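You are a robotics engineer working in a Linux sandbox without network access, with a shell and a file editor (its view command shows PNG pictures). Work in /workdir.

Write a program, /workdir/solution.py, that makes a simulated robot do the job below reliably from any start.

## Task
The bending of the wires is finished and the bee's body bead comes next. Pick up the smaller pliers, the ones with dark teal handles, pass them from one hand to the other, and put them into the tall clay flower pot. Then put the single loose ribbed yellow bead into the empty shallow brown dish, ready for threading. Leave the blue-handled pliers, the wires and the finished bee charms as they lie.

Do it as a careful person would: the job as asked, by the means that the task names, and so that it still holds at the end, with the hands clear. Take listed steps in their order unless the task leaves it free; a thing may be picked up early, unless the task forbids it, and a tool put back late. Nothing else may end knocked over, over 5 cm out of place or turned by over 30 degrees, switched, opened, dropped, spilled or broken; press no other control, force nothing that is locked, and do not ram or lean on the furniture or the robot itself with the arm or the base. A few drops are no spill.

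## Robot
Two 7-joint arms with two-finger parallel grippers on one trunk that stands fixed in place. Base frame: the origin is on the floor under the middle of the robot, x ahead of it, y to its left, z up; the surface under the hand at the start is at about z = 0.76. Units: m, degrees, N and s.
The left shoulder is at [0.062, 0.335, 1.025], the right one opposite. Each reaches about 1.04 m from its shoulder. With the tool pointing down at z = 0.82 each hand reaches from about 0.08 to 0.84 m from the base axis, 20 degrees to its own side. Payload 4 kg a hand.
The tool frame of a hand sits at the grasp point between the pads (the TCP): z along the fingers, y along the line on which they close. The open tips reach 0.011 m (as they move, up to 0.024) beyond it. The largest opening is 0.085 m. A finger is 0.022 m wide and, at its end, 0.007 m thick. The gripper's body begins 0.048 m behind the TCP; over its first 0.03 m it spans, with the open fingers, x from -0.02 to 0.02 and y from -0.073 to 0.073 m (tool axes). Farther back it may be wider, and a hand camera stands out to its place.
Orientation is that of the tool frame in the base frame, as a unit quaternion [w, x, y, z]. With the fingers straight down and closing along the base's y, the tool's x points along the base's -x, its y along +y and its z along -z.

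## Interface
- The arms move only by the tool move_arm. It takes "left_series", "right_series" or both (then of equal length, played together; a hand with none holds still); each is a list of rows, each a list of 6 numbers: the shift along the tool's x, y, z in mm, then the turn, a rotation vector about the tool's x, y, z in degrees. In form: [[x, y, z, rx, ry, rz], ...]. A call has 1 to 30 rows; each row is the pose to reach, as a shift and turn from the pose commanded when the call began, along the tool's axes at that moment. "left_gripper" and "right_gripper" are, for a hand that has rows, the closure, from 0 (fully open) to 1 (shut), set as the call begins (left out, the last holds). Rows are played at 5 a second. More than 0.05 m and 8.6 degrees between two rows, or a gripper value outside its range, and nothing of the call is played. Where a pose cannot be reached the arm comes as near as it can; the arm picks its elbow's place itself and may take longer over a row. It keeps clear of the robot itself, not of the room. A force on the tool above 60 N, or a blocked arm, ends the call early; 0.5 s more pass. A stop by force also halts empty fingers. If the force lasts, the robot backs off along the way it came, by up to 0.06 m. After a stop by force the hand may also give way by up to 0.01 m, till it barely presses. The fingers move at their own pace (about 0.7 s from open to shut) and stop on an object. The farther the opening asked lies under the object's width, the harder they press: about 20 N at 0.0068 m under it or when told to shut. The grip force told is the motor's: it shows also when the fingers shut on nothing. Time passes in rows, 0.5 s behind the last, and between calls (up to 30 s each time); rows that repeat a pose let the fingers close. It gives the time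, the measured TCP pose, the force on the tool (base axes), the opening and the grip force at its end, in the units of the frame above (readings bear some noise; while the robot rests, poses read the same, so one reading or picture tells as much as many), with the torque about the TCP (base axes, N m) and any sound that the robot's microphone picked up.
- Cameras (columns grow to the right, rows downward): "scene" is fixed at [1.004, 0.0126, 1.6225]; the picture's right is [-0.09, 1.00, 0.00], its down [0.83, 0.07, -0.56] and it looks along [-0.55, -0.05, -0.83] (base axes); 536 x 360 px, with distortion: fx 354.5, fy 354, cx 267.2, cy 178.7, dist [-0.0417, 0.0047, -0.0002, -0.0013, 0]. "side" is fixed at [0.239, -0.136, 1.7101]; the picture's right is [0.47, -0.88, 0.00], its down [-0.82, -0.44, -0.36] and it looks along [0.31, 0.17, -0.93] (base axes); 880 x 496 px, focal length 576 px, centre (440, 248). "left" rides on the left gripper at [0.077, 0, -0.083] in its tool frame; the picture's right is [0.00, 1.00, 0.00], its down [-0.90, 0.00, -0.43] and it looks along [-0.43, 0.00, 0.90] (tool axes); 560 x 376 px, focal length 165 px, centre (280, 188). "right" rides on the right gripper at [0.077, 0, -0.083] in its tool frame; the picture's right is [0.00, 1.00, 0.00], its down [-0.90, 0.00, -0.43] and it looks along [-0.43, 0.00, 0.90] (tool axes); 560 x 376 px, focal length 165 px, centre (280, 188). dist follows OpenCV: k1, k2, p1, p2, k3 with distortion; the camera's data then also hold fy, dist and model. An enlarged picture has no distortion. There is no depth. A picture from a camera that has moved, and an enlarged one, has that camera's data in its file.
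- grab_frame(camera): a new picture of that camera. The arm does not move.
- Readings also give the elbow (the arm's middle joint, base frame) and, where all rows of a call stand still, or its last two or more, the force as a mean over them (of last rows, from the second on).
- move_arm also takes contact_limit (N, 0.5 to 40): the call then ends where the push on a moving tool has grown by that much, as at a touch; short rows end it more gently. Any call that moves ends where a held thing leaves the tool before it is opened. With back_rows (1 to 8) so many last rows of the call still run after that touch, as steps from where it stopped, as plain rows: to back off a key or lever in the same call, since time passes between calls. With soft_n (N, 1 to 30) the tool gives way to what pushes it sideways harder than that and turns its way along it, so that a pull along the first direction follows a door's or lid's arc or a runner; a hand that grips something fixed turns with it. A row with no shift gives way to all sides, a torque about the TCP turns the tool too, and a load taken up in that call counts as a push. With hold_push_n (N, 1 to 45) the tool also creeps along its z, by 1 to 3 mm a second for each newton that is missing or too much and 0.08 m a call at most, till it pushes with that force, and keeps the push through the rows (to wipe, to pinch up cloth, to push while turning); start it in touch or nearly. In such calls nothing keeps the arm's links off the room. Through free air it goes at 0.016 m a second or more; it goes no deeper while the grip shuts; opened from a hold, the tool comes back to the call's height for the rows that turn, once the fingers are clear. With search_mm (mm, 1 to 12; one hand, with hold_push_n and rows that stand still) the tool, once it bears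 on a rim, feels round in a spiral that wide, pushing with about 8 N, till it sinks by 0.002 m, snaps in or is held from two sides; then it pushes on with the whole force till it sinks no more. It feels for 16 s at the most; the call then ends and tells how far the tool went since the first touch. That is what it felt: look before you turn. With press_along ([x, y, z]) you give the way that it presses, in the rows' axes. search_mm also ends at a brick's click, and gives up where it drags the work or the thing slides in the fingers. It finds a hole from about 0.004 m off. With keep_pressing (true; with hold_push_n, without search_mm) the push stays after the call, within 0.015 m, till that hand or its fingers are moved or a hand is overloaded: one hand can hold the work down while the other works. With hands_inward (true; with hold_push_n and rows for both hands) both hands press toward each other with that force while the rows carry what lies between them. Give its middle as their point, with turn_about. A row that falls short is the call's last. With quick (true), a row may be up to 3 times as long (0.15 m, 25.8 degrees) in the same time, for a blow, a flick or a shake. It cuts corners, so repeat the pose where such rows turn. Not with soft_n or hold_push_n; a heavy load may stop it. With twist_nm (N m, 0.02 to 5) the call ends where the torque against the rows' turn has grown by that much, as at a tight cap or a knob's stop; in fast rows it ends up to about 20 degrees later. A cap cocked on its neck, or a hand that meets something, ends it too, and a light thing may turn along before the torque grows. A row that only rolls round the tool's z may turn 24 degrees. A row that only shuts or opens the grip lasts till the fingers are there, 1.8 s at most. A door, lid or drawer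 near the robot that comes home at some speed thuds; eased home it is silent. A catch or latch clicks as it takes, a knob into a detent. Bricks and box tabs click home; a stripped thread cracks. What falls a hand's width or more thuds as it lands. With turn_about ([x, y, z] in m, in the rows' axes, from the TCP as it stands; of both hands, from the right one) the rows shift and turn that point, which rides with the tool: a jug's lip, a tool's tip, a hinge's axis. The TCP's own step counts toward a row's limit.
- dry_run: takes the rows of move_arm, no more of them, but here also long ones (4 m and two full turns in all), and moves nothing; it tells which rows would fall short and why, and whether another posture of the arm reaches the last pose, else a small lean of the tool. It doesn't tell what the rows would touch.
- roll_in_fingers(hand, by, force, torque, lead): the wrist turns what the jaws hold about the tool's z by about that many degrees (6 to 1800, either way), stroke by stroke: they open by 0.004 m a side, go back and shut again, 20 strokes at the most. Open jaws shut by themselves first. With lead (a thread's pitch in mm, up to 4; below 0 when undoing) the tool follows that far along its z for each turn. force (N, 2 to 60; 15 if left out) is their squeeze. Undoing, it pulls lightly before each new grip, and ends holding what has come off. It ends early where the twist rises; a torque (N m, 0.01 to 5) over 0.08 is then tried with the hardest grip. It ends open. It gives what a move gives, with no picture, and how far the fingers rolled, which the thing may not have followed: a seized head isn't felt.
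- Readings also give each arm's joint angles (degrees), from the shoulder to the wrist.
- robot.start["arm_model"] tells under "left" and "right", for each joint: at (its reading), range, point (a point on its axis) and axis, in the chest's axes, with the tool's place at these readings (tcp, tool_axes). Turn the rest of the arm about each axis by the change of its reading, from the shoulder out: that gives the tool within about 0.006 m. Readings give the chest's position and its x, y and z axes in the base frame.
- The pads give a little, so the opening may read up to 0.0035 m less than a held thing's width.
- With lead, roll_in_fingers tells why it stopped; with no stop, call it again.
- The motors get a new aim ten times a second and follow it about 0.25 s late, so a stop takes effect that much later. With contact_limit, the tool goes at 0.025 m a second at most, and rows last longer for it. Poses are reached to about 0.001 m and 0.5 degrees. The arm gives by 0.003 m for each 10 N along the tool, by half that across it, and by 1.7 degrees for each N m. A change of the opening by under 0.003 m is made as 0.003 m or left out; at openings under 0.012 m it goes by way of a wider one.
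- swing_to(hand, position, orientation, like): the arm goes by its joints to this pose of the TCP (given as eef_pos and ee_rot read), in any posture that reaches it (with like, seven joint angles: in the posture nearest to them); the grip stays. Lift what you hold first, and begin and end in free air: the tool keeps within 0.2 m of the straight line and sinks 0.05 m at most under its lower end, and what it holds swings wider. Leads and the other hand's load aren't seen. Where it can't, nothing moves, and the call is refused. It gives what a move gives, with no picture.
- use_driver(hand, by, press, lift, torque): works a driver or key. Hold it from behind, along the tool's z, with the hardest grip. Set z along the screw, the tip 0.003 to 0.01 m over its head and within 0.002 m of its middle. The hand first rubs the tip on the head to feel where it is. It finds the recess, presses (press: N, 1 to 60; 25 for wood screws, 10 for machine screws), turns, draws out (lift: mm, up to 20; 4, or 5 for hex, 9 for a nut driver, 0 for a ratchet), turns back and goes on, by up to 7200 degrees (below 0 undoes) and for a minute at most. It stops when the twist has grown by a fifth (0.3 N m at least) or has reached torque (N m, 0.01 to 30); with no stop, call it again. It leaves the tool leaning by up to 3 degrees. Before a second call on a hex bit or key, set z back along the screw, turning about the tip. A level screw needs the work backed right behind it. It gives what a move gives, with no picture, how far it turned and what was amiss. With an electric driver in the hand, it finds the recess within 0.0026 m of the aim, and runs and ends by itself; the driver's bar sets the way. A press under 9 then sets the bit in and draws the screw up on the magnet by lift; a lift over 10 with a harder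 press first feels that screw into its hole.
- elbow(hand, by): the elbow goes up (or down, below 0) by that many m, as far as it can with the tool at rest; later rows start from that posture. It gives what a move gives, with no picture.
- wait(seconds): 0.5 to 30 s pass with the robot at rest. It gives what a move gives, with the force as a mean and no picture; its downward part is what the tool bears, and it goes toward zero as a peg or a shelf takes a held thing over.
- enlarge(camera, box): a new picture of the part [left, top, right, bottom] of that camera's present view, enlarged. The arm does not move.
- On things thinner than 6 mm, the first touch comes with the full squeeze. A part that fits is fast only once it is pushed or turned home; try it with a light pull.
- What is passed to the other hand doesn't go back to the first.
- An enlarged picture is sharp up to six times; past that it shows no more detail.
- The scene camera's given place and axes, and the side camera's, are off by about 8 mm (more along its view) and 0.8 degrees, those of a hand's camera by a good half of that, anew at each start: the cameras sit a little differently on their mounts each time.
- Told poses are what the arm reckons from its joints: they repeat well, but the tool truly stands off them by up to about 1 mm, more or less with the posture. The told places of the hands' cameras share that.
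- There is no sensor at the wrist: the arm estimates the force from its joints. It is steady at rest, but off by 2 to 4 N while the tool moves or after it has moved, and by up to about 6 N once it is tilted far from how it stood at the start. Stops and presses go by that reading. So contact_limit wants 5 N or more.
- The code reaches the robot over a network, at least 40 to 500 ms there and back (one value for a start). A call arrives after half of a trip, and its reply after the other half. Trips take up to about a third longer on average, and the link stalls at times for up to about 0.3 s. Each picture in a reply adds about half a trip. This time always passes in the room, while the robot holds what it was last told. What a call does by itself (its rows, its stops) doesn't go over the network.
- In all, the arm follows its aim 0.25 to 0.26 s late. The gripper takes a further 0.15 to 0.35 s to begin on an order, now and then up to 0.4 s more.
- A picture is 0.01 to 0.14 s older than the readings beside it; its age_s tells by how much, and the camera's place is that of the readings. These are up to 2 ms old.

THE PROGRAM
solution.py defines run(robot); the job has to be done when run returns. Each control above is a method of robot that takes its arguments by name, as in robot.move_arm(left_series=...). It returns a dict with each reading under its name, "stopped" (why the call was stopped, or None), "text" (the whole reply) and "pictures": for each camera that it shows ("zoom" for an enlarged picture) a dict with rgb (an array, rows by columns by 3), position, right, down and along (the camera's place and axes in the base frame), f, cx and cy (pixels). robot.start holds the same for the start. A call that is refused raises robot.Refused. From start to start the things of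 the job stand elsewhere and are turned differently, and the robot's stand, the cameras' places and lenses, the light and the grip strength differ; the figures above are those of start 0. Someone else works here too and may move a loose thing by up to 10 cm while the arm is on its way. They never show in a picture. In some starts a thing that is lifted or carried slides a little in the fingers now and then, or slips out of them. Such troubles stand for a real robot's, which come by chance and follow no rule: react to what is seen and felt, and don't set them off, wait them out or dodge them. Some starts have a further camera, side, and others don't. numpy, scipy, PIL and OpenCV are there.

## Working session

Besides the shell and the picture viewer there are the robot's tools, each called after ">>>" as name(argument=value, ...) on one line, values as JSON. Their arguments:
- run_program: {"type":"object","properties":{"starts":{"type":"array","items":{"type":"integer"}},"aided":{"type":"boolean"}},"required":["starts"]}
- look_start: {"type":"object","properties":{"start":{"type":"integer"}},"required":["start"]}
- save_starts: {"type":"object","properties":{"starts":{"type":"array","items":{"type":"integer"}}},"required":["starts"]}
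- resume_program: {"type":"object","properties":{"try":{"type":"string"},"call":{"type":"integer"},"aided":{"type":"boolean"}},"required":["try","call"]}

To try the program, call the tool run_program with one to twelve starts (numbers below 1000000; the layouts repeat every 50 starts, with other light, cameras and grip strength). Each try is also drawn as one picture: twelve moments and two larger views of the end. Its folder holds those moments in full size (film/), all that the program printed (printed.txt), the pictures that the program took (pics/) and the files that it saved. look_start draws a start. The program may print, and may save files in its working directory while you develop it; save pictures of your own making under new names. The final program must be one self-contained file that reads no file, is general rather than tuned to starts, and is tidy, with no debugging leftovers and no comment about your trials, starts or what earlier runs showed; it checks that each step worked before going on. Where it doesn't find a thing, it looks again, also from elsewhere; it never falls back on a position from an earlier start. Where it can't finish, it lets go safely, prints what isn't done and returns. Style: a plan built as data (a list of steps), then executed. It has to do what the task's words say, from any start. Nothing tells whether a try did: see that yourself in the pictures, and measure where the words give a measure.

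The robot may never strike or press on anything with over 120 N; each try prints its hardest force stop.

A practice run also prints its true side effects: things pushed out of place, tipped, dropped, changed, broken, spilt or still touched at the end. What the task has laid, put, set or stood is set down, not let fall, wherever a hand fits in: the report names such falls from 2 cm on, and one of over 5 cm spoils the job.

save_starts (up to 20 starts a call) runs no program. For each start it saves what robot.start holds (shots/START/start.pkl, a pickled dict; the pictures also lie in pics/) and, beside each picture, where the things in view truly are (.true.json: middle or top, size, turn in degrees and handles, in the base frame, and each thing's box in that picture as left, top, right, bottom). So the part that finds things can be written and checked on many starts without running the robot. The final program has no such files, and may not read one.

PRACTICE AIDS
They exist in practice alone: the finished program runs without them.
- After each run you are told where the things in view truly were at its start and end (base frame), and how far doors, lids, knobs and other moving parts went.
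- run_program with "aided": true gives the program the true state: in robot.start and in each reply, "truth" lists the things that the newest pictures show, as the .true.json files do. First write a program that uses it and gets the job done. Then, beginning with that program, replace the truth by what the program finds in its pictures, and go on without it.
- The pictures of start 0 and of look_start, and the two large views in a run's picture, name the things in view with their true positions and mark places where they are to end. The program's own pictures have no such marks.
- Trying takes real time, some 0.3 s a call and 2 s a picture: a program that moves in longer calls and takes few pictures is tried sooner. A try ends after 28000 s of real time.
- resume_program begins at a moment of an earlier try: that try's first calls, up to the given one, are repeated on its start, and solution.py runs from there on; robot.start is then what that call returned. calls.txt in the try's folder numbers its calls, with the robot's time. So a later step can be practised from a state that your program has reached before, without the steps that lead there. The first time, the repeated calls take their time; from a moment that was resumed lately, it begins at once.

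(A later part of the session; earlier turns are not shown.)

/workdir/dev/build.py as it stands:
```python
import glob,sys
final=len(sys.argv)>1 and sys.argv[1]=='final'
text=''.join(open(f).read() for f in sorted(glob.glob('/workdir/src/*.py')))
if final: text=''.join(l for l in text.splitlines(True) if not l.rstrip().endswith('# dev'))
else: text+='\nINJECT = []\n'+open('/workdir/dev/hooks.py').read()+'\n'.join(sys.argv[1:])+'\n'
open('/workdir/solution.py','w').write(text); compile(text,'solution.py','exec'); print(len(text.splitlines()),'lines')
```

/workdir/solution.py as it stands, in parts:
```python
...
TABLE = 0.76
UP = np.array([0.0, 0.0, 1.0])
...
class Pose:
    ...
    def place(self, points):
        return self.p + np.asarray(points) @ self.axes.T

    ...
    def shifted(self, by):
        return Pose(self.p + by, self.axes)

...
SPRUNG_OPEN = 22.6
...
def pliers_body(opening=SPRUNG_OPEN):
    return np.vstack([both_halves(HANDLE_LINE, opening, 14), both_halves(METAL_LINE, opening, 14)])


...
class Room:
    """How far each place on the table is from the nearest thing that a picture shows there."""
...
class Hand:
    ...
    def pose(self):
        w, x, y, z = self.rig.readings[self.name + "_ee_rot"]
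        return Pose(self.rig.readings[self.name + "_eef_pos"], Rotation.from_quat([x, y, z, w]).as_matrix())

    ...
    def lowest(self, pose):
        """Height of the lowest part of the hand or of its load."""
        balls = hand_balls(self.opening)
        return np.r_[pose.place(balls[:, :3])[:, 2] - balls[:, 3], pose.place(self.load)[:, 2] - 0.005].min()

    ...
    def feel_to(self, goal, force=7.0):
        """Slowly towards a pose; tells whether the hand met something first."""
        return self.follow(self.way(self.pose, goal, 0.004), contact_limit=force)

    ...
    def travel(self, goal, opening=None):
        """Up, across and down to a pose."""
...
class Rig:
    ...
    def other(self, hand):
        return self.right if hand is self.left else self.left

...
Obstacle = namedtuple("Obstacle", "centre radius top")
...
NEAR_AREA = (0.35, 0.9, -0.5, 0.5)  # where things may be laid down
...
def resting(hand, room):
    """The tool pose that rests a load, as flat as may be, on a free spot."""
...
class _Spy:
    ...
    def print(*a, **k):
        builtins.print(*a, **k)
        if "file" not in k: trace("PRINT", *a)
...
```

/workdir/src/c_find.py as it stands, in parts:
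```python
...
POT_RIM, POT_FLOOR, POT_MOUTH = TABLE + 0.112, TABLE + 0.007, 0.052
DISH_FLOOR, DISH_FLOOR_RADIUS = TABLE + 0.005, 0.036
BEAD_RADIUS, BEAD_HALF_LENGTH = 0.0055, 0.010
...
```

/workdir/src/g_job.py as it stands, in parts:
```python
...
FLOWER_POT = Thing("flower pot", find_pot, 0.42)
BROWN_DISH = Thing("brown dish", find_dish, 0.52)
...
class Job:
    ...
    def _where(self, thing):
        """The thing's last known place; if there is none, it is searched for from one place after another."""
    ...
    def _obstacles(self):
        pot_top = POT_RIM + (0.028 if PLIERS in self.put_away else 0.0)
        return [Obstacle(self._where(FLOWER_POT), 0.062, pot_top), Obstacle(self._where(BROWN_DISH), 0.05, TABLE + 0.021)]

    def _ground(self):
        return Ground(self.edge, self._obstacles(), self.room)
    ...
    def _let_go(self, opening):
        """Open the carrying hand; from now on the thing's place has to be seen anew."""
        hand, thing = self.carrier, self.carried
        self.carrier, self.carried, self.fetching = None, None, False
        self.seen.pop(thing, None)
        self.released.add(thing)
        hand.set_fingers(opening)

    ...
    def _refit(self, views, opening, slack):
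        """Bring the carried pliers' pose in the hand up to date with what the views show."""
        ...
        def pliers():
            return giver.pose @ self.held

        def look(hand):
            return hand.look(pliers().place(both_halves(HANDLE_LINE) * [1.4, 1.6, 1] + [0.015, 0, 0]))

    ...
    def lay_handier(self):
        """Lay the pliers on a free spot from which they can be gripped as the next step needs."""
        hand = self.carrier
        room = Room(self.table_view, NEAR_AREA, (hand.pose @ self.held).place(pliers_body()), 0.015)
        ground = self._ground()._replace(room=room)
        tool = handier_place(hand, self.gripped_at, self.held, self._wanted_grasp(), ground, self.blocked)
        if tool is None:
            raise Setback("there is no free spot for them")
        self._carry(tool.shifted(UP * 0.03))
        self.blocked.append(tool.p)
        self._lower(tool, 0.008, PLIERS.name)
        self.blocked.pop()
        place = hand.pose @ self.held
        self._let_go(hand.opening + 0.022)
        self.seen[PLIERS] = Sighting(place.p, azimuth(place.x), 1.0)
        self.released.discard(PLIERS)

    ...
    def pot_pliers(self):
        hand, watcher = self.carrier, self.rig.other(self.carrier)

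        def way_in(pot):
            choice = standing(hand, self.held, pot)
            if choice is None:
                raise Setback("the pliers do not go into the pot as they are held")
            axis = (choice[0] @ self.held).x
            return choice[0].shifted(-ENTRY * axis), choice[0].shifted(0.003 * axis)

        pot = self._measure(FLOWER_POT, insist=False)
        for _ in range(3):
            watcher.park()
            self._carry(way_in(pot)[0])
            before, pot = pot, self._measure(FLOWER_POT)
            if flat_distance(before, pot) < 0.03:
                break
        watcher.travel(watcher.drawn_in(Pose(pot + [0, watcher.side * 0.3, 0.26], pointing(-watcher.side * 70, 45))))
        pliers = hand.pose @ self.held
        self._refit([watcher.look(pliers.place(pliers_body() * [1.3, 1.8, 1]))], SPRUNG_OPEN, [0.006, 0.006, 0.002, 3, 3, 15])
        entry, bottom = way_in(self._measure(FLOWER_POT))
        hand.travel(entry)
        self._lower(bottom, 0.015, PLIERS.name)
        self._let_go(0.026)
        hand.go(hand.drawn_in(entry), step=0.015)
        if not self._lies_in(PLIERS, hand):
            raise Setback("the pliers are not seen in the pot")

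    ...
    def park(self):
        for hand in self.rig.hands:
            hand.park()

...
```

```bash
cd /workdir; cp -r src src_bak_016; python3 - <<'E'
p='src/g_job.py'; s=open(p).read()
def rep(a,b):
    global s
    assert s.count(a)==1,(a,s.count(a)); s=s.replace(a,b)
rep('''        return [Obstacle(self._where(FLOWER_POT), 0.062, pot_top), Obstacle(self._where(BROWN_DISH), 0.05, TABLE + 0.021)]
''','''        return [Obstacle(self._where(FLOWER_POT), 0.062, pot_top),
                Obstacle(self._where(BROWN_DISH), 0.05, TABLE + 0.021)]
''')
rep('''        pliers = hand.pose @ self.held
        self._refit([watcher.look(pliers.place(pliers_body() * [1.3, 1.8, 1]))], SPRUNG_OPEN, [0.006, 0.006, 0.002, 3, 3, 15])
''','''        view = watcher.look((hand.pose @ self.held).place(pliers_body() * [1.3, 1.8, 1]))
        self._refit([view], SPRUNG_OPEN, [0.006, 0.006, 0.002, 3, 3, 15])
''')
rep('''        hand = self.carrier
        if hand is not None:
            with suppress(Setback, self.rig.robot.Refused):
                self.rig.other(hand).park()
                hand.travel(resting(hand, Room(self.table_view, NEAR_AREA)).shifted(UP * 0.04))
            with suppress(Setback):
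                hand.feel_to(hand.pose.shifted(UP * (TABLE - 0.008 - hand.lowest(hand.pose))))
            self._let_go(hand.opening + 0.016)
        self.park()
''','''        hand, troubles = self.carrier, (Setback, self.rig.robot.Refused)
        if hand is not None:
            with suppress(*troubles):
                self.rig.other(hand).park()
                hand.travel(resting(hand, Room(self.table_view, NEAR_AREA)).shifted(UP * 0.04))
            with suppress(*troubles):
                if hand.holds:
                    hand.feel_to(hand.pose.shifted(UP * (TABLE - 0.008 - hand.lowest(hand.pose))))
            self._let_go(hand.opening + 0.016)
        with suppress(*troubles):
            self.park()
''')
open(p,'w').write(s)
E
cat > dev/lint.py <<'E'
import ast,re,collections
src=open('/workdir/solution.py').read(); t=ast.parse(src)
uses=collections.Counter()
for n in ast.walk(t):
    if isinstance(n,ast.Name) and isinstance(n.ctx,ast.Load): uses[n.id]+=1
    if isinstance(n,ast.Attribute) and isinstance(n.ctx,ast.Load): uses[n.attr]+=1
for n in ast.walk(t):
    if isinstance(n,(ast.FunctionDef,ast.ClassDef)) and not uses[n.name] and not n.name.startswith('__'): print('unused def',n.name)
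    if isinstance(n,(ast.Import,ast.ImportFrom)):
        for a in n.names:
            if not uses[a.asname or a.name]: print('unused import',a.name)
    if isinstance(n,ast.Attribute) and isinstance(n.ctx,ast.Store) and not uses[n.attr]: print('unused attr',n.attr)
    if isinstance(n,ast.Name) and isinstance(n.ctx,ast.Store) and not uses[n.id] and n.id!='_': print('unused name',n.id,n.lineno)
    if isinstance(n,ast.FunctionDef):
        loads={m.id for m in ast.walk(n) if isinstance(m,ast.Name) and isinstance(m.ctx,ast.Load)}
        for m in ast.walk(n):
            if isinstance(m,ast.Name) and isinstance(m.ctx,ast.Store) and m.id not in loads and m.id!='_': print('unused local',n.name,m.id,m.lineno)
        for a in n.args.args:
            if a.arg not in loads and a.arg!='self': print('unused arg',n.name,a.arg)
for i,l in enumerate(src.split('\n'),1):
    if len(l)>120 or re.search(r'trace|# dev|imwrite|truth|open\(',l): print(i,l)
E
python3 dev/build.py final; python3 dev/lint.py
python3 dev/build.py 'def _fail(job): raise Impasse("test")' 'PLAN[3] = PLAN[3]._replace(action=lambda job: _fail(job) if job.rig.robot.start["left_eef_pos"][0] * 1e4 % 3 < 1 else Job.pass_pliers(job))' 'PLAN[4] = PLAN[4]._replace(action=lambda job: _fail(job) if job.rig.robot.start["left_eef_pos"][0] * 1e4 % 3 < 2 else Job.pot_pliers(job))' 'PLAN[6] = PLAN[6]._replace(action=_fail)'; tail -5 solution.py
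```

```text
1447 lines
unused def run
unused name DISH_FLOOR_RADIUS 214
1525 lines
    builtins.print("t=%.0f calls=%d" % (_state["t"], _state["n"]))
def _fail(job): raise Impasse("test")
PLAN[3] = PLAN[3]._replace(action=lambda job: _fail(job) if job.rig.robot.start["left_eef_pos"][0] * 1e4 % 3 < 1 else Job.pass_pliers(job))
PLAN[4] = PLAN[4]._replace(action=lambda job: _fail(job) if job.rig.robot.start["left_eef_pos"][0] * 1e4 % 3 < 2 else Job.pot_pliers(job))
PLAN[6] = PLAN[6]._replace(action=_fail)
```

```bash
cd /workdir; sed -i 's/^DISH_FLOOR, DISH_FLOOR_RADIUS = TABLE + 0.005, 0.036/DISH_FLOOR = TABLE + 0.005/' src/c_find.py; grep -n DISH_FLOOR src/c_find.py
python3 dev/build.py 'def _fail(job): raise Impasse("test")' 'PLAN[3] = PLAN[3]._replace(action=lambda job: _fail(job) if job.rig.robot.start["left_eef_pos"][0] * 1e4 % 3 < 1 else Job.pass_pliers(job))' 'PLAN[4] = PLAN[4]._replace(action=lambda job: _fail(job) if job.rig.robot.start["left_eef_pos"][0] * 1e4 % 3 < 2 else Job.pot_pliers(job))' 'PLAN[6] = PLAN[6]._replace(action=_fail)'
```

```text
10:DISH_FLOOR = TABLE + 0.005
1525 lines
```

>>> run_program(starts=[1,2,3,4,5,6], aided=true)

```text
start 1: the program ran to its end; ended at 53 s after 21 calls; force stops 0; side effects: none; picture: runs/017_start1/film.png
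truly, at the start (base frame, m): round nose pliers middle [0.756, -0.217, 0.764], turned 168.0 degrees; clay plant pot middle [0.634, 0.23, 0.816], turned 28.0 degrees; ribbed bead middle [0.836, -0.087, 0.766], turned -178.0 degrees; bead dish middle [0.591, -0.208, 0.771], turned 179.0 degrees
truly, at the end (base frame, m): round nose pliers middle [0.583, 0.0, 0.764], turned -138.0 degrees; clay plant pot middle [0.634, 0.23, 0.816], turned 28.0 degrees; ribbed bead middle [0.836, -0.087, 0.766], turned -178.0 degrees; bead dish middle [0.591, -0.208, 0.771], turned 179.0 degrees; order card middle [0.5, -0.618, 0.76], turned -2.0 degrees; rubber stamp middle [0.605, -0.622, 0.799], turned -10.0 degrees; vise jaw middle [0.429, 0.77, 0.824], slid to 0.01 (shut 0.0, open 0.03); pair of wings middle [0.736, 0.524, 0.765], turned -87.0 degrees; wing dish middle [0.755, 0.525, 0.771], turned -90.0 degrees; pair of wings middle [0.755, 0.527, 0.765], turned -94.0 degrees
truly, parts that move: vise jaw slides from 0 (shut) to 30 (open) mm: 10 at the start, 10 to 10 on the way, 10 at the end; pliers handle turns from 0 (shut) to 23 (open) degrees: 22.6 at the start, 22.6 to 22.6 on the way, 22.6 at the end; pliers handle turns from 0 (shut) to 34 (open) degrees: 0 at the start, 0 to 0 on the way, 0 at the end; stock drawer slides from 0 (shut) to 320 (open) mm: 0 at the start, 0 to 0 on the way, 0 at the end; pliers handle turns from 0 (shut) to 23 (open) degrees: -0 at the start, -0 to -0 on the way, -0 at the end; pliers handle turns from 0 (shut) to 23 (open) degrees: -0 at the start, -0 to -0 on the way, -0 at the end; pliers handle turns from 0 (shut) to 23 (open) degrees: -0 at the start, -0 to -0 on the way, -0 at the end; pliers handle turns from 0 (shut) to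 23 (open) degrees: 22.6 at the start, 22.6 to 22.6 on the way, 22.6 at the end
pass the pliers to the other hand: test
Not done: pick up the teal pliers; pass the pliers to the other hand; put the pliers into the pot; pick up the loose bead; put the bead into the dish
t=52 calls=21

start 2: the program ran to its end; ended at 142 s after 58 calls; force stops 0; side effects: none; picture: runs/017_start2/film.png
truly, at the start (base frame, m): round nose pliers middle [0.957, -0.127, 0.764], turned -162.0 degrees; clay plant pot middle [0.55, 0.124, 0.816], turned 7.0 degrees; ribbed bead middle [0.678, -0.047, 0.766], turned 56.0 degrees; bead dish middle [0.558, -0.222, 0.771], turned -110.0 degrees
truly, at the end (base frame, m): round nose pliers middle [0.55, 0.14, 0.824], turned -82.0 degrees; clay plant pot middle [0.55, 0.124, 0.816], turned 7.0 degrees; ribbed bead middle [0.552, -0.039, 0.766], turned 30.0 degrees; bead dish middle [0.558, -0.222, 0.771], turned -110.0 degrees; rubber stamp middle [0.555, -0.622, 0.799], turned -10.0 degrees; order card middle [0.45, -0.618, 0.76], turned -2.0 degrees; pliers handle middle [0.578, 0.133, 0.838], turned to 22.6 degrees (shut 0.0, open 23.0); pair of wings middle [0.686, 0.524, 0.765], turned -87.0 degrees; wing dish middle [0.705, 0.525, 0.771], turned -90.0 degrees; pair of wings middle [0.705, 0.527, 0.765], turned -94.0 degrees; bee charm middle [0.719, -0.377, 0.765], turned -55.0 degrees; pair of wings middle [0.724, 0.525, 0.765], turned -84.0 degrees; bee charm middle [0.726, -0.519, 0.765], turned -42.0 degrees; vise jaw middle [0.379, 0.77, 0.824], slid to 0.01 (shut 0.0, open 0.03); ink pad middle [0.525, -0.735, 0.768], turned -90.0 degrees
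truly, parts that move: vise jaw slides from 0 (shut) to 30 (open) mm: 10 at the start, 10 to 10 on the way, 10 at the end; pliers handle turns from 0 (shut) to 23 (open) degrees: 22.6 at the start, 22.6 to 22.6 on the way, 22.6 at the end; pliers handle turns from 0 (shut) to 34 (open) degrees: 0 at the start, 0 to 0 on the way, 0 at the end; scale tare button slides from 0 (shut) to 2 (open) mm: -0 at the start, -0 to -0 on the way, -0 at the end; pliers handle turns from 0 (shut) to 23 (open) degrees: -0 at the start, -0 to -0 on the way, -0 at the end; pliers handle turns from 0 (shut) to 23 (open) degrees: -0 at the start, -0 to -0 on the way, -0 at the end; pliers handle turns from 0 (shut) to 23 (open) degrees: -0 at the start, -0 to -0 on the way, -0 at the end; pliers handle turns from 0 (shut) to 23 (open) degrees: -0 at the start, -0 to -0 on the way, -0 at the end
put the bead into the dish: test
Not done: pick up the loose bead; put the bead into the dish
t=141 calls=58

start 3: the program ran to its end; ended at 107 s after 44 calls; force stops 0; side effects: none; picture: runs/017_start3/film.png
truly, at the start (base frame, m): round nose pliers middle [0.982, -0.203, 0.764], turned 92.0 degrees; clay plant pot middle [0.502, 0.149, 0.816], turned -131.0 degrees; ribbed bead middle [0.713, 0.108, 0.766], turned 11.0 degrees; bead dish middle [0.434, -0.225, 0.771], turned 58.0 degrees
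truly, at the end (base frame, m): round nose pliers middle [0.553, -0.079, 0.764], turned -32.0 degrees; clay plant pot middle [0.502, 0.149, 0.816], turned -131.0 degrees; ribbed bead middle [0.713, 0.108, 0.766], turned 11.0 degrees; bead dish middle [0.434, -0.225, 0.771], turned 58.0 degrees; rubber stamp middle [0.555, -0.622, 0.799], turned -10.0 degrees; order card middle [0.45, -0.618, 0.76], turned -2.0 degrees; pair of wings middle [0.686, 0.524, 0.765], turned -87.0 degrees; wing dish middle [0.705, 0.525, 0.771], turned -90.0 degrees; bee charm middle [0.719, -0.377, 0.765], turned -55.0 degrees; bee charm middle [0.726, -0.519, 0.765], turned -42.0 degrees; vise jaw middle [0.379, 0.77, 0.824], slid to 0.01 (shut 0.0, open 0.03); ink pad middle [0.525, -0.735, 0.768], turned -90.0 degrees; pliers handle middle [0.531, -0.102, 0.765], turned to 22.6 degrees (shut 0.0, open 23.0)
truly, parts that move: vise jaw slides from 0 (shut) to 30 (open) mm: 10 at the start, 10 to 10 on the way, 10 at the end; pliers handle turns from 0 (shut) to 23 (open) degrees: 22.6 at the start, 22.6 to 22.6 on the way, 22.6 at the end; scale tare button slides from 0 (shut) to 2 (open) mm: -0 at the start, -0 to -0 on the way, -0 at the end; pliers handle turns from 0 (shut) to 34 (open) degrees: 0 at the start, 0 to 0 on the way, 0 at the end; pliers handle turns from 0 (shut) to 23 (open) degrees: 22.6 at the start, -0 to 22.6 on the way, 22.6 at the end; stock drawer slides from 0 (shut) to 320 (open) mm: 0 at the start, 0 to 0 on the way, 0 at the end; pliers handle turns from 0 (shut) to 23 (open) degrees: -0 at the start, -0 to -0 on the way, -0 at the end; pliers handle turns from 0 (shut) to 23 (open) degrees: -0 at the start, -0 to -0 on the way, -0 at the end
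put the pliers into the pot: test
Not done: pick up the teal pliers; put the pliers into the pot; pick up the loose bead; put the bead into the dish
t=107 calls=44

start 4: the program ran to its end; ended at 122 s after 55 calls; force stops 0; side effects: none; picture: runs/017_start4/film.png
truly, at the start (base frame, m): round nose pliers middle [0.729, -0.085, 0.764], turned 86.0 degrees; clay plant pot middle [0.573, 0.1, 0.816], turned -6.0 degrees; ribbed bead middle [0.742, 0.02, 0.766], turned -41.0 degrees; bead dish middle [0.558, -0.243, 0.771], turned -68.0 degrees
truly, at the end (base frame, m): round nose pliers middle [0.569, 0.109, 0.82], turned -84.0 degrees; clay plant pot middle [0.573, 0.1, 0.816], turned -6.0 degrees; ribbed bead middle [0.551, -0.062, 0.766], turned -39.0 degrees; bead dish middle [0.558, -0.243, 0.771], turned -68.0 degrees; vise jaw middle [0.429, 0.72, 0.824], slid to 0.01 (shut 0.0, open 0.03); order card middle [0.5, -0.668, 0.76], turned -2.0 degrees; rubber stamp middle [0.605, -0.672, 0.799], turned -10.0 degrees; vise crank middle [0.378, 0.72, 0.792], turned to 900.0 degrees (shut 0.0, open 2690.0); pliers handle middle [0.598, 0.105, 0.834], turned to 22.6 degrees (shut 0.0, open 23.0); wing dish middle [0.755, 0.475, 0.771], turned -90.0 degrees
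truly, parts that move: vise jaw slides from 0 (shut) to 30 (open) mm: 10 at the start, 10 to 10 on the way, 10 at the end; vise crank turns from 0 (shut) to 2690 (open) degrees: 900 at the start, 900 to 900 on the way, 900 at the end; pliers handle turns from 0 (shut) to 23 (open) degrees: 22.6 at the start, 22.6 to 22.6 on the way, 22.6 at the end; pliers handle turns from 0 (shut) to 34 (open) degrees: 0 at the start, 0 to 0 on the way, 0 at the end; pliers handle turns from 0 (shut) to 23 (open) degrees: -0 at the start, -0 to -0 on the way, -0 at the end; pliers handle turns from 0 (shut) to 23 (open) degrees: -0 at the start, -0 to -0 on the way, -0 at the end; pliers handle turns from 0 (shut) to 23 (open) degrees: -0 at the start, -0 to -0 on the way, -0 at the end; pliers handle turns from 0 (shut) to 23 (open) degrees: -0 at the start, -0 to 22.6 on the way, 22.6 at the end
put the bead into the dish: test
Not done: pick up the loose bead; put the bead into the dish
t=122 calls=55

start 5: the program ran to its end; ended at 81 s after 37 calls; force stops 0; side effects: none; picture: runs/017_start5/film.png
truly, at the start (base frame, m): round nose pliers middle [0.806, -0.127, 0.764], turned 159.0 degrees; clay plant pot middle [0.713, 0.182, 0.816], turned 38.0 degrees; ribbed bead middle [0.764, -0.216, 0.766], turned 101.0 degrees; bead dish middle [0.543, 0.06, 0.771], turned -103.0 degrees
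truly, at the end (base frame, m): round nose pliers middle [0.632, -0.14, 0.764], turned -33.0 degrees; clay plant pot middle [0.713, 0.182, 0.816], turned 38.0 degrees; ribbed bead middle [0.911, -0.244, 0.766], turned -90.0 degrees; bead dish middle [0.543, 0.06, 0.771], turned -103.0 degrees; order card middle [0.55, -0.618, 0.76], turned -2.0 degrees; rubber stamp middle [0.655, -0.622, 0.799], turned -10.0 degrees; pliers handle middle [0.609, -0.163, 0.765], turned to 22.6 degrees (shut 0.0, open 23.0); vise jaw middle [0.479, 0.77, 0.824], slid to 0.01 (shut 0.0, open 0.03); vise crank middle [0.428, 0.77, 0.792], turned to 900.0 degrees (shut 0.0, open 2690.0)
truly, parts that move: vise jaw slides from 0 (shut) to 30 (open) mm: 10 at the start, 10 to 10 on the way, 10 at the end; vise crank turns from 0 (shut) to 2690 (open) degrees: 900 at the start, 900 to 900 on the way, 900 at the end; pliers handle turns from 0 (shut) to 23 (open) degrees: 22.6 at the start, 22.6 to 22.6 on the way, 22.6 at the end; pliers handle turns from 0 (shut) to 34 (open) degrees: 0 at the start, 0 to 0 on the way, 0 at the end; stock drawer slides from 0 (shut) to 320 (open) mm: 0 at the start, 0 to 0 on the way, 0 at the end; pliers handle turns from 0 (shut) to 23 (open) degrees: 22.6 at the start, 22.6 to 22.6 on the way, 22.6 at the end; pliers handle turns from 0 (shut) to 23 (open) degrees: 22.6 at the start, 22.6 to 22.6 on the way, 22.6 at the end; pliers handle turns from 0 (shut) to 23 (open) degrees: 22.6 at the start, 22.6 to 22.6 on the way, 22.6 at the end
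pick up the teal pliers: the teal pliers did not stay in place
put the pliers into the pot: test
Not done: pick up the teal pliers; put the pliers into the pot; pick up the loose bead; put the bead into the dish
t=81 calls=37

start 6: the program ran to its end; ended at 49 s after 21 calls; force stops 0; side effects: none; picture: runs/017_start6/film.png
truly, at the start (base frame, m): round nose pliers middle [0.82, -0.156, 0.764], turned 146.0 degrees; clay plant pot middle [0.533, 0.225, 0.816], turned -103.0 degrees; ribbed bead middle [0.745, 0.003, 0.766], turned 103.0 degrees; bead dish middle [0.646, -0.285, 0.771], turned -146.0 degrees
truly, at the end (base frame, m): round nose pliers middle [0.677, -0.454, 0.764], turned 178.0 degrees; clay plant pot middle [0.533, 0.225, 0.816], turned -103.0 degrees; ribbed bead middle [0.745, 0.003, 0.766], turned 103.0 degrees; bead dish middle [0.646, -0.285, 0.771], turned -146.0 degrees; order card middle [0.55, -0.618, 0.76], turned -2.0 degrees; pliers handle middle [0.682, -0.486, 0.764], turned to 22.6 degrees (shut 0.0, open 23.0); rubber stamp middle [0.655, -0.622, 0.799], turned -10.0 degrees; vise jaw middle [0.479, 0.77, 0.824], slid to 0.01 (shut 0.0, open 0.03); vise crank middle [0.428, 0.77, 0.792], turned to 900.0 degrees (shut 0.0, open 2690.0)
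truly, parts that move: vise jaw slides from 0 (shut) to 30 (open) mm: 10 at the start, 10 to 10 on the way, 10 at the end; vise crank turns from 0 (shut) to 2690 (open) degrees: 900 at the start, 900 to 900 on the way, 900 at the end; pliers handle turns from 0 (shut) to 23 (open) degrees: 22.6 at the start, 22.6 to 22.6 on the way, 22.6 at the end; pliers handle turns from 0 (shut) to 34 (open) degrees: 0 at the start, 0 to 0 on the way, 0 at the end; stock drawer slides from 0 (shut) to 320 (open) mm: 0 at the start, 0 to 0 on the way, 0 at the end; pliers handle turns from 0 (shut) to 23 (open) degrees: -0 at the start, -0 to -0 on the way, -0 at the end; pliers handle turns from 0 (shut) to 23 (open) degrees: -0 at the start, -0 to 22.6 on the way, 22.6 at the end
pass the pliers to the other hand: test
Not done: pick up the teal pliers; pass the pliers to the other hand; put the pliers into the pot; pick up the loose bead; put the bead into the dish
t=49 calls=21
```

```bash
cd /workdir; cut -c1-210 runs/017_start5/trace.txt | head -70
```

```text
[   0.0 #0] STEP look the table over
[   0.0 #1]   . enlarge {'camera': 'left', 'box': [173, 182, 394, 331]}
[   0.0 #2]   . enlarge {'camera': 'right', 'box': [179, 178, 374, 309]}
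[   0.0 #2] note teal pliers [[(array([ 0.792, -0.12 ]), 0.79), (array([ 0.871, -0.212]), 0.49), (array([1.068, 0.485]), 0.48), (array([ 0.904, -0.145]), 0.47)], [(array([ 0.778, -0.132]), 0.79)]]
[   0.0 #2] note loose bead [[(array([ 0.77 , -0.209]), 1.0)], [(array([ 0.756, -0.222]), 1.0)]]
[   0.0 #2] note flower pot [[(array([0.72 , 0.184]), 0.84)], [(array([0.705, 0.175]), 1.0)]]
[   0.0 #2] note brown dish [[(array([0.554, 0.062]), 0.67)], [(array([0.537, 0.055]), 0.98)]]
[  10.3 #3]   . swing_to left 0 [0.4503, 0.4204, 1.0699] o 0.0852 F [-1.9, -1.2, 2.0] [-12, 6, 3, 97, -3, 68, 16] 
[  17.7 #4]   . swing_to right 0 [0.4502, -0.4204, 1.0696] o 0.0852 F [-1.6, -1.0, 1.8] [-17, 6, -2, 97, -2, 68, 16] 
[  17.7 #5]   . enlarge {'camera': 'left', 'box': [191, 0, 560, 247]}
[  17.7 #5] spot flower pot [(array([0.713, 0.18 ]), 0, 0.76)]
[  17.7 #5]     flower pot [0.7134 0.1799 0.76  ] 0 None err [ 0.4 -2.1]
[  17.7 #6]   . enlarge {'camera': 'left', 'box': [284, 13, 560, 198]}
[  17.7 #6] spot brown dish [(array([0.542, 0.059]), 0, 0.91)]
[  17.7 #6]     brown dish [0.5422 0.0592 0.76  ] 0 None err [-0.8 -0.8]
[  17.7 #7]   . enlarge {'camera': 'right', 'box': [0, 0, 527, 354]}
[  17.7 #7] edge 0.4800000000000001
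[  17.7 #7] STEP pick up the teal pliers
[  22.2 #8]   . move_arm right 13 [0.7459, -0.1345, 0.9482] o 0.0852 F [-2.7, -3.5, -1.0] [14, 50, -5, 49, 4, 66, -2] 
[  22.2 #9]   . enlarge {'camera': 'right', 'box': [131, 53, 419, 246]}
[  22.2 #9] spot teal pliers [(array([ 0.784, -0.128]), 144, 0.79), (array([ 0.896, -0.155]), 8, 0.48), (array([ 0.865, -0.222]), 296, 0.47)]
[  22.2 #9]     teal pliers [ 0.7811 -0.1315  0.7644] 147 1.0 hinge [ 1. -5. -0.] handle [-56. -16.   1.] half [-32.  12.  -0.] axis [-0.01  0.   -1.  ] now 22.6
[  22.2 #10]   . enlarge {'camera': 'right', 'box': [0, 30, 332, 252]}
[  22.2 #10] spot flower pot [(array([0.713, 0.18 ]), 0, 0.69)]
[  22.2 #10]     flower pot [0.7126 0.1799 0.76  ] 0 None err [-0.4 -2.1]
[  22.2 #10] grasp right Site(point=array([0., 0., 0.]), along=0.0, width=0.0145, cost=0.0) 18 0.0425 0 -18.000000000000007 0.4686707815220885
[  26.4 #11]   . move_arm right 15 [0.7789, -0.1295, 0.8267] o 0.0852 F [-1.0, -2.4, -1.7] [25, 65, 11, 39, 5, 65, -55] 
[  26.4 #12]   . enlarge {'camera': 'right', 'box': [128, 99, 425, 298]}
[  26.4 #12] spot teal pliers [(array([ 0.749, -0.161]), 232, 0.74), (array([ 0.79, -0.05]), 88, 0.54)]
[  26.4 #12]     teal pliers [ 0.7456 -0.1604  0.7645] -129 1.0 hinge [ 0. 10. -0.] handle [-30. -40.   0.] half [-34.  -2.  -1.] axis [-0.01 -0.01 -1.  ] now 22.6
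[  26.4 #12] PRINT pick up the teal pliers: the teal pliers did not stay in place
[  26.4 #12] STEP pick up the teal pliers
[  28.2 #13]   . move_arm right 4 [0.7783, -0.1304, 0.9369] o 0.0852 F [0.1, -0.7, -1.5] [24, 62, 11, 26, 4, 82, -52] 
[  31.0 #14]   . move_arm right 11 [0.7141, -0.1674, 0.9474] o 0.0852 F [0.3, -1.7, 0.6] [12, 48, -4, 53, 4, 70, -1] 
[  31.0 #15]   . enlarge {'camera': 'right', 'box': [126, 44, 423, 243]}
[  31.0 #15] spot teal pliers [(array([ 0.752, -0.162]), 296, 0.78), (array([ 0.735, -0.049]), 80, 0.51), (array([ 0.668, -0.079]), 152, 0.45)]
[  31.0 #15]     teal pliers [ 0.7529 -0.1634  0.7645] -61 1.0 hinge [-1.  4. -0.] handle [-58.  -8.   1.] half [-33.  21.  -0.] axis [-0.01 -0.   -1.  ] now 22.6
[  31.0 #16]   . enlarge {'camera': 'right', 'box': [0, 0, 385, 258]}
[  31.0 #16] spot flower pot [(array([0.714, 0.181]), 0, 0.55)]
[  31.0 #16]     flower pot [0.7136 0.1811 0.76  ] 0 None err [ 0.6 -0.9]
[  31.0 #16] grasp right Site(point=array([0., 0., 0.]), along=0.0, width=0.0145, cost=0.0) 12 0.050499999999999996 4 12.000000000000002 0.9255774798760541
[  35.8 #17]   . move_arm right 18 [0.755, -0.1648, 0.8266] o 0.0852 F [-2.9, -2.1, -1.3] [22, 67, 13, 35, -1, 76, -73] 
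[  35.8 #18]   . enlarge {'camera': 'right', 'box': [136, 93, 429, 289]}
[  35.8 #18] spot teal pliers [(array([ 0.754, -0.163]), 296, 0.65), (array([ 0.669, -0.078]), 152, 0.46)]
[  35.8 #18]     teal pliers [ 0.7528 -0.161   0.7645] -61 1.0 hinge [ 2.  3. -0.] handle [-55.  -9.   0.] half [-30.  19.  -1.] axis [-0.01 -0.   -1.  ] now 22.6
[  37.4 #19]   . move_arm right 4 [0.7528, -0.1629, 0.8084] o 0.0504 F [-0.6, -1.6, -0.4] [22, 67, 14, 37, -1, 73, -74] 
[  39.2 #20]   . move_arm right 6 [0.7542, -0.163, 0.7862] o 0.0499 F [-0.5, -1.0, 2.0] [22, 69, 14, 38, -1, 71, -74] 
[  41.4 #21]   . move_arm right 5 [0.7541, -0.1627, 0.7869] o 0.0144 F [-1.4, -2.6, 1.6] [22, 69, 14, 38, -1, 71, -74] 
[  41.4 #21] gripped 0.0144 [ 0.0003 -0.0002  0.0003]
[  41.4 #21] STEP pass the pliers to the other hand
[  41.4 #21] carry [ 0.703 -0.02   0.945]
[  46.1 #22]   . move_arm right 20 [0.7047, -0.0198, 0.9447] o 0.0144 F [-2.5, 0.4, 1.9] [4, 66, -13, 34, -37, 84, -84] 
[  49.6 #23]   . move_arm left 14 [0.7089, 0.052, 1.1618] o 0.0852 F [-2.5, 1.6, -1.1] [12, 42, -5, 32, -18, 82, -30] 
[  49.6 #24]   . enlarge {'camera': 'left', 'box': [181, 161, 289, 234]}
[  49.6 #24]     held pliers [6.999e-01 4.000e-04 9.360e-01] -76 1.0 hinge [ 0.  1. -2.] handle [-58.   1.  -1.] half [-35.  12.  -1.] axis [-0.02  0.   -1.  ] now -0.0
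[  51.2 #25]   . move_arm left 4 [0.6954, 0.074, 1.0669] o 0.0852 F [-0.6, 0.1, -0.1] [9, 35, -7, 63, -20, 58, -20] 
[  51.2 #26]   . enlarge {'camera': 'left', 'box': [204, 166, 357, 268]}
[  51.2 #26]     held pliers [6.997e-01 4.000e-04 9.349e-01] -76 1.0 hinge [-1.  2. -1.] handle [-59.   1.  -0.] half [-36.  12.  -1.] axis [-0.01  0.01 -1.  ] now -0.0
[  53.0 #27]   . move_arm left 5 [0.6901, 0.0629, 1.0469] o 0.0396 F [-1.0, 0.3, 0.7] [10, 35, -7, 66, -20, 54, -20] 
[  55.8 #28]   . move_arm left 10 [0.7029, 0.0457, 1.0127] o 0.0396 F [-3.0, 0.2, -0.1] [12, 39, -6, 65, -19, 52, -20] 
[  58.0 #29]   . move_arm left 5 [0.7031, 0.046, 1.0127] o 0.0096 F [-3.3, 0.2, 0.1] [12, 39, -6, 65, -19, 52, -20] 
[  58.0 #29] taken 0.0096 0.0144
[  59.9 #30]   . move_arm right 5 [0.7045, -0.0193, 0.9443] o 0.0427 F [-2.5, -1.5, 0.7] [4, 66, -13, 34, -37, 84, -84] ['heard: thud']
[  61.3 #31]   . move_arm right 4 [0.7176, -0.0927, 1.0114] o 0.0427 F [-1.0, -0.1, 1.1] [-1, 67, -12, 18, -37, 99, -89] 
[  65.5 #32]   . move_arm right 18 [0.4492, -0.4207, 1.0681] o 0.0852 F [-0.6, 1.4, -0.8] [-26, 6, -12, 97, -2, 67, 15] 
[  65.5 #32] STEP put the pliers into the pot
[  65.5 #32] PRINT put the pliers into the pot: test
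[  70.5 #33]   . move_arm left 19 [0.6101, -0.1011, 0.907] o 0.0096 F [-2.4, 0.6, -0.3] [32, 42, -8, 110, -4, -32, 8] 
[  73.9 #34]   . move_arm left 13 [0.6102, -0.1008, 0.8559] o 0.0096 F [-2.7, 0.7, 1.3] [32, 49, -8, 110, -3, -39, 8] 
[  75.9 #35]   . move_arm left 5 [0.6102, -0.1008, 0.8559] o 0.0257 F [-2.7, 0.4, 1.0] [32, 49, -8, 110, -3, -39, 8] 
```

View /workdir/runs/017_start5/film.png

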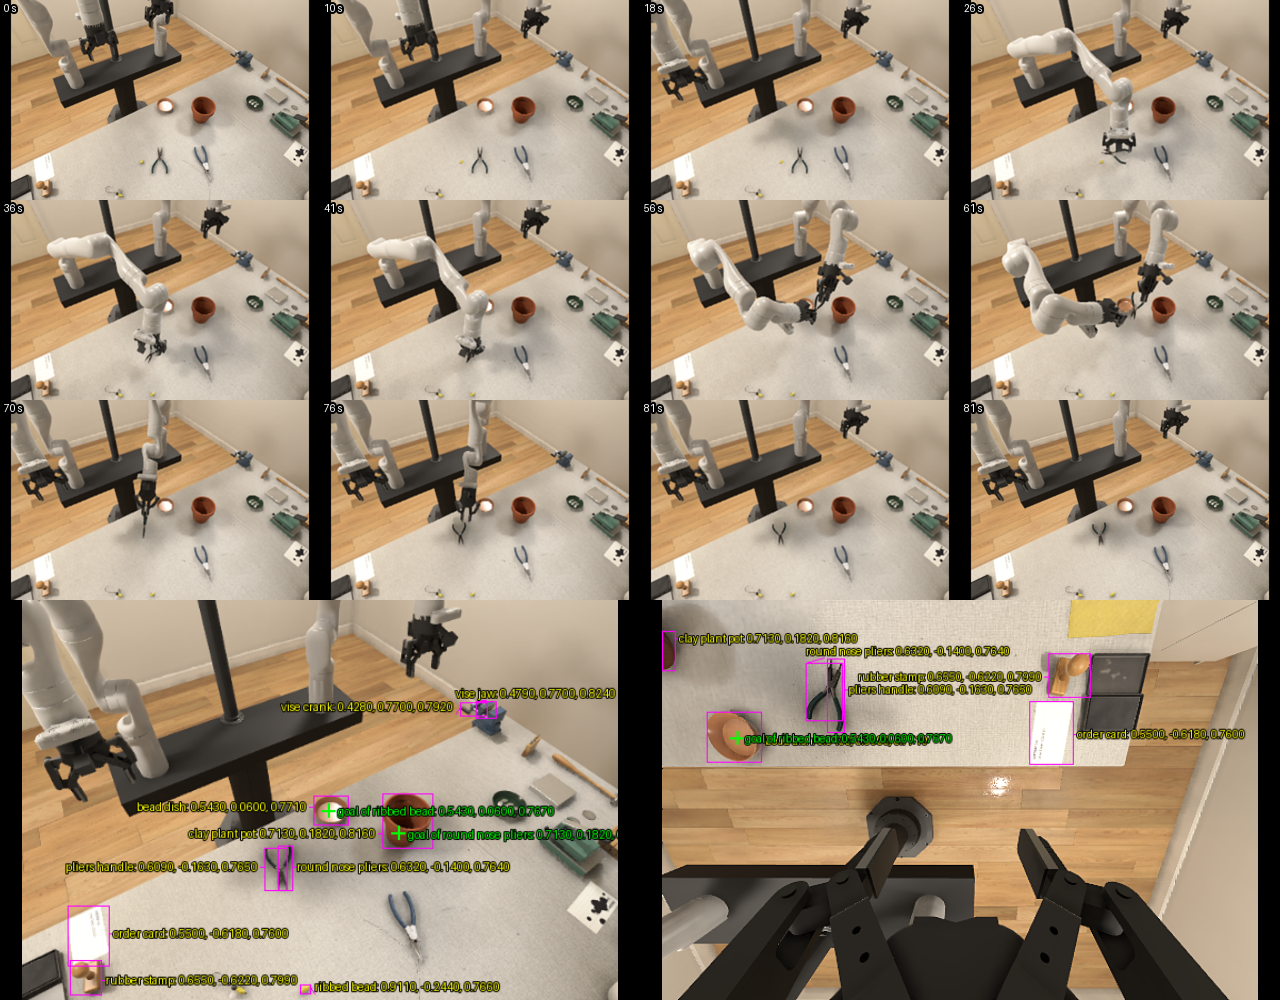

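```bash
cd /workdir; python3 dev/build.py final; python3 dev/lint.py; grep -n "#" solution.py | grep -v "^.*# -----" | cut -c1-170; tail -42 solution.py; md5sum solution.py
```

```text
1447 lines
unused def run
15:WORK_AREA = (0.15, 1.15, -0.6, 0.6)  # x from, x to, y from, y to
207:# A thing as seen: its place, the azimuth of its long axis, and how well the picture fits (0 to 1).
209:# A round vessel: the name of its colour and its outer circles (height, radius), the rim first.
217:# The pliers' frame lies in the joint: x towards the nose, z across the flat side. Lines of the half
218:# on the +y side, with the pliers sprung open.
463:TIP_REACH, PAD_HALF_WIDTH = 0.0237, 0.011  # of nearly shut fingers, from the TCP
464:TOOL_LENGTH, ARM_REACH = 0.3095, 0.724  # wrist to TCP; shoulder to wrist with the elbow a little bent
467:CRUISE = POT_RIM + 0.04  # hands and loads cross the table above this height
505:        self.load = np.zeros((0, 3))  # points of what it holds, in the tool frame
525:    # Seeing
558:    # Reach
594:    # Moving
740:# A place to grip a lying thing, in its own frame: the point, the azimuth of the part that goes between
741:# the pads, that part's width, and how much worse than the best site it is.
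749:# A way to grip. skew: how far the thing has to turn to lie square between the pads; lean: how far the
750:# fingers point along the thing's x; held: the thing's pose in the tool frame once it is gripped.
753:# What a grip has to mind: obstacles, the room on the table (or None), and tool poses that did not work.
755:# What a load is carried over: the x of the table's near edge, the obstacles, and the room on the table.
758:NEAR_AREA = (0.35, 0.9, -0.5, 0.5)  # where things may be laid down
759:ENTRY = 0.14  # length of the straight way into the pot
841:            # Fingers that slant towards the nose need their low corner near the hinge, or they ride up on it.
1007:# A thing of the job: how it is found, and the score from which a sighting counts.
1027:        self.seen = {}  # thing: its latest sighting
1028:        self.mistaken = defaultdict(list)  # thing: places where a closer look did not find it
1029:        self.failed_grips, self.blocked = [], []  # tool poses where a grip, places where a laying down failed
1030:        self.gripped_at = None  # the tool pose of the latest grip on the table
1033:        self.searches = Counter()  # thing: how often it was searched for in vain
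1034:        self.taker = None  # the hand that the pliers were passed to
1035:        self.carrier = self.carried = self.held = None  # a hand, what it holds, and that thing's pose in it
1036:        self.fetching = False  # the pliers are held by a grip that only serves to bring them nearer
1037:        self.released = set()  # things that have left a hand
1040:    # Finding
1129:    # Handling
1240:    # Steps
                if hand.holds:
                    hand.feel_to(hand.pose.shifted(UP * (TABLE - 0.008 - hand.lowest(hand.pose))))
            self._let_go(hand.opening + 0.016)
        with suppress(*troubles):
            self.park()


# ----------------------------------------------------------------------------- the plan

Step = namedtuple("Step", "name action is_done tries")
PLAN = [
    Step("look the table over", Job.survey, lambda job: job.table_view is not None, 4),
    Step("pick up the teal pliers", Job.pick_pliers, lambda job: job.carried is PLIERS or PLIERS in job.put_away, 14),
    Step("bring the pliers within easy reach", Job.lay_handier, lambda job: not job.fetching, 6),
    Step("pass the pliers to the other hand", Job.pass_pliers, lambda job: job.taker is not None, 6),
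    Step("put the pliers into the pot", Job.pot_pliers, lambda job: PLIERS in job.put_away, 6),
    Step("pick up the loose bead", Job.pick_bead, lambda job: job.carried is BEAD or BEAD in job.put_away, 10),
    Step("put the bead into the dish", Job.dish_bead, lambda job: BEAD in job.put_away, 6),
    Step("draw the hands back", Job.park, lambda job: all(hand.is_at(hand.home) for hand in job.rig.hands), 3),
]


def run(robot):
    """Always work on the first step that is not done, so that a lost load is picked up again."""
    job, tried = Job(robot), Counter()
    while True:
        step = next((step for step in PLAN if not step.is_done(job)), None)
        if step is None:
            print("All steps are done.")
            return
        if tried[step] == step.tries:
            break
        tried[step] += 1
        try:
            step.action(job)
        except (Setback, robot.Refused) as trouble:
            print("%s: %s" % (step.name, trouble))
            job.recover()
            if isinstance(trouble, Impasse):
                break
    job.give_up()
    print("Not done: " + "; ".join(step.name for step in PLAN if not step.is_done(job)))
be29d97fe24e913941208c46eb55e21c  solution.py
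```

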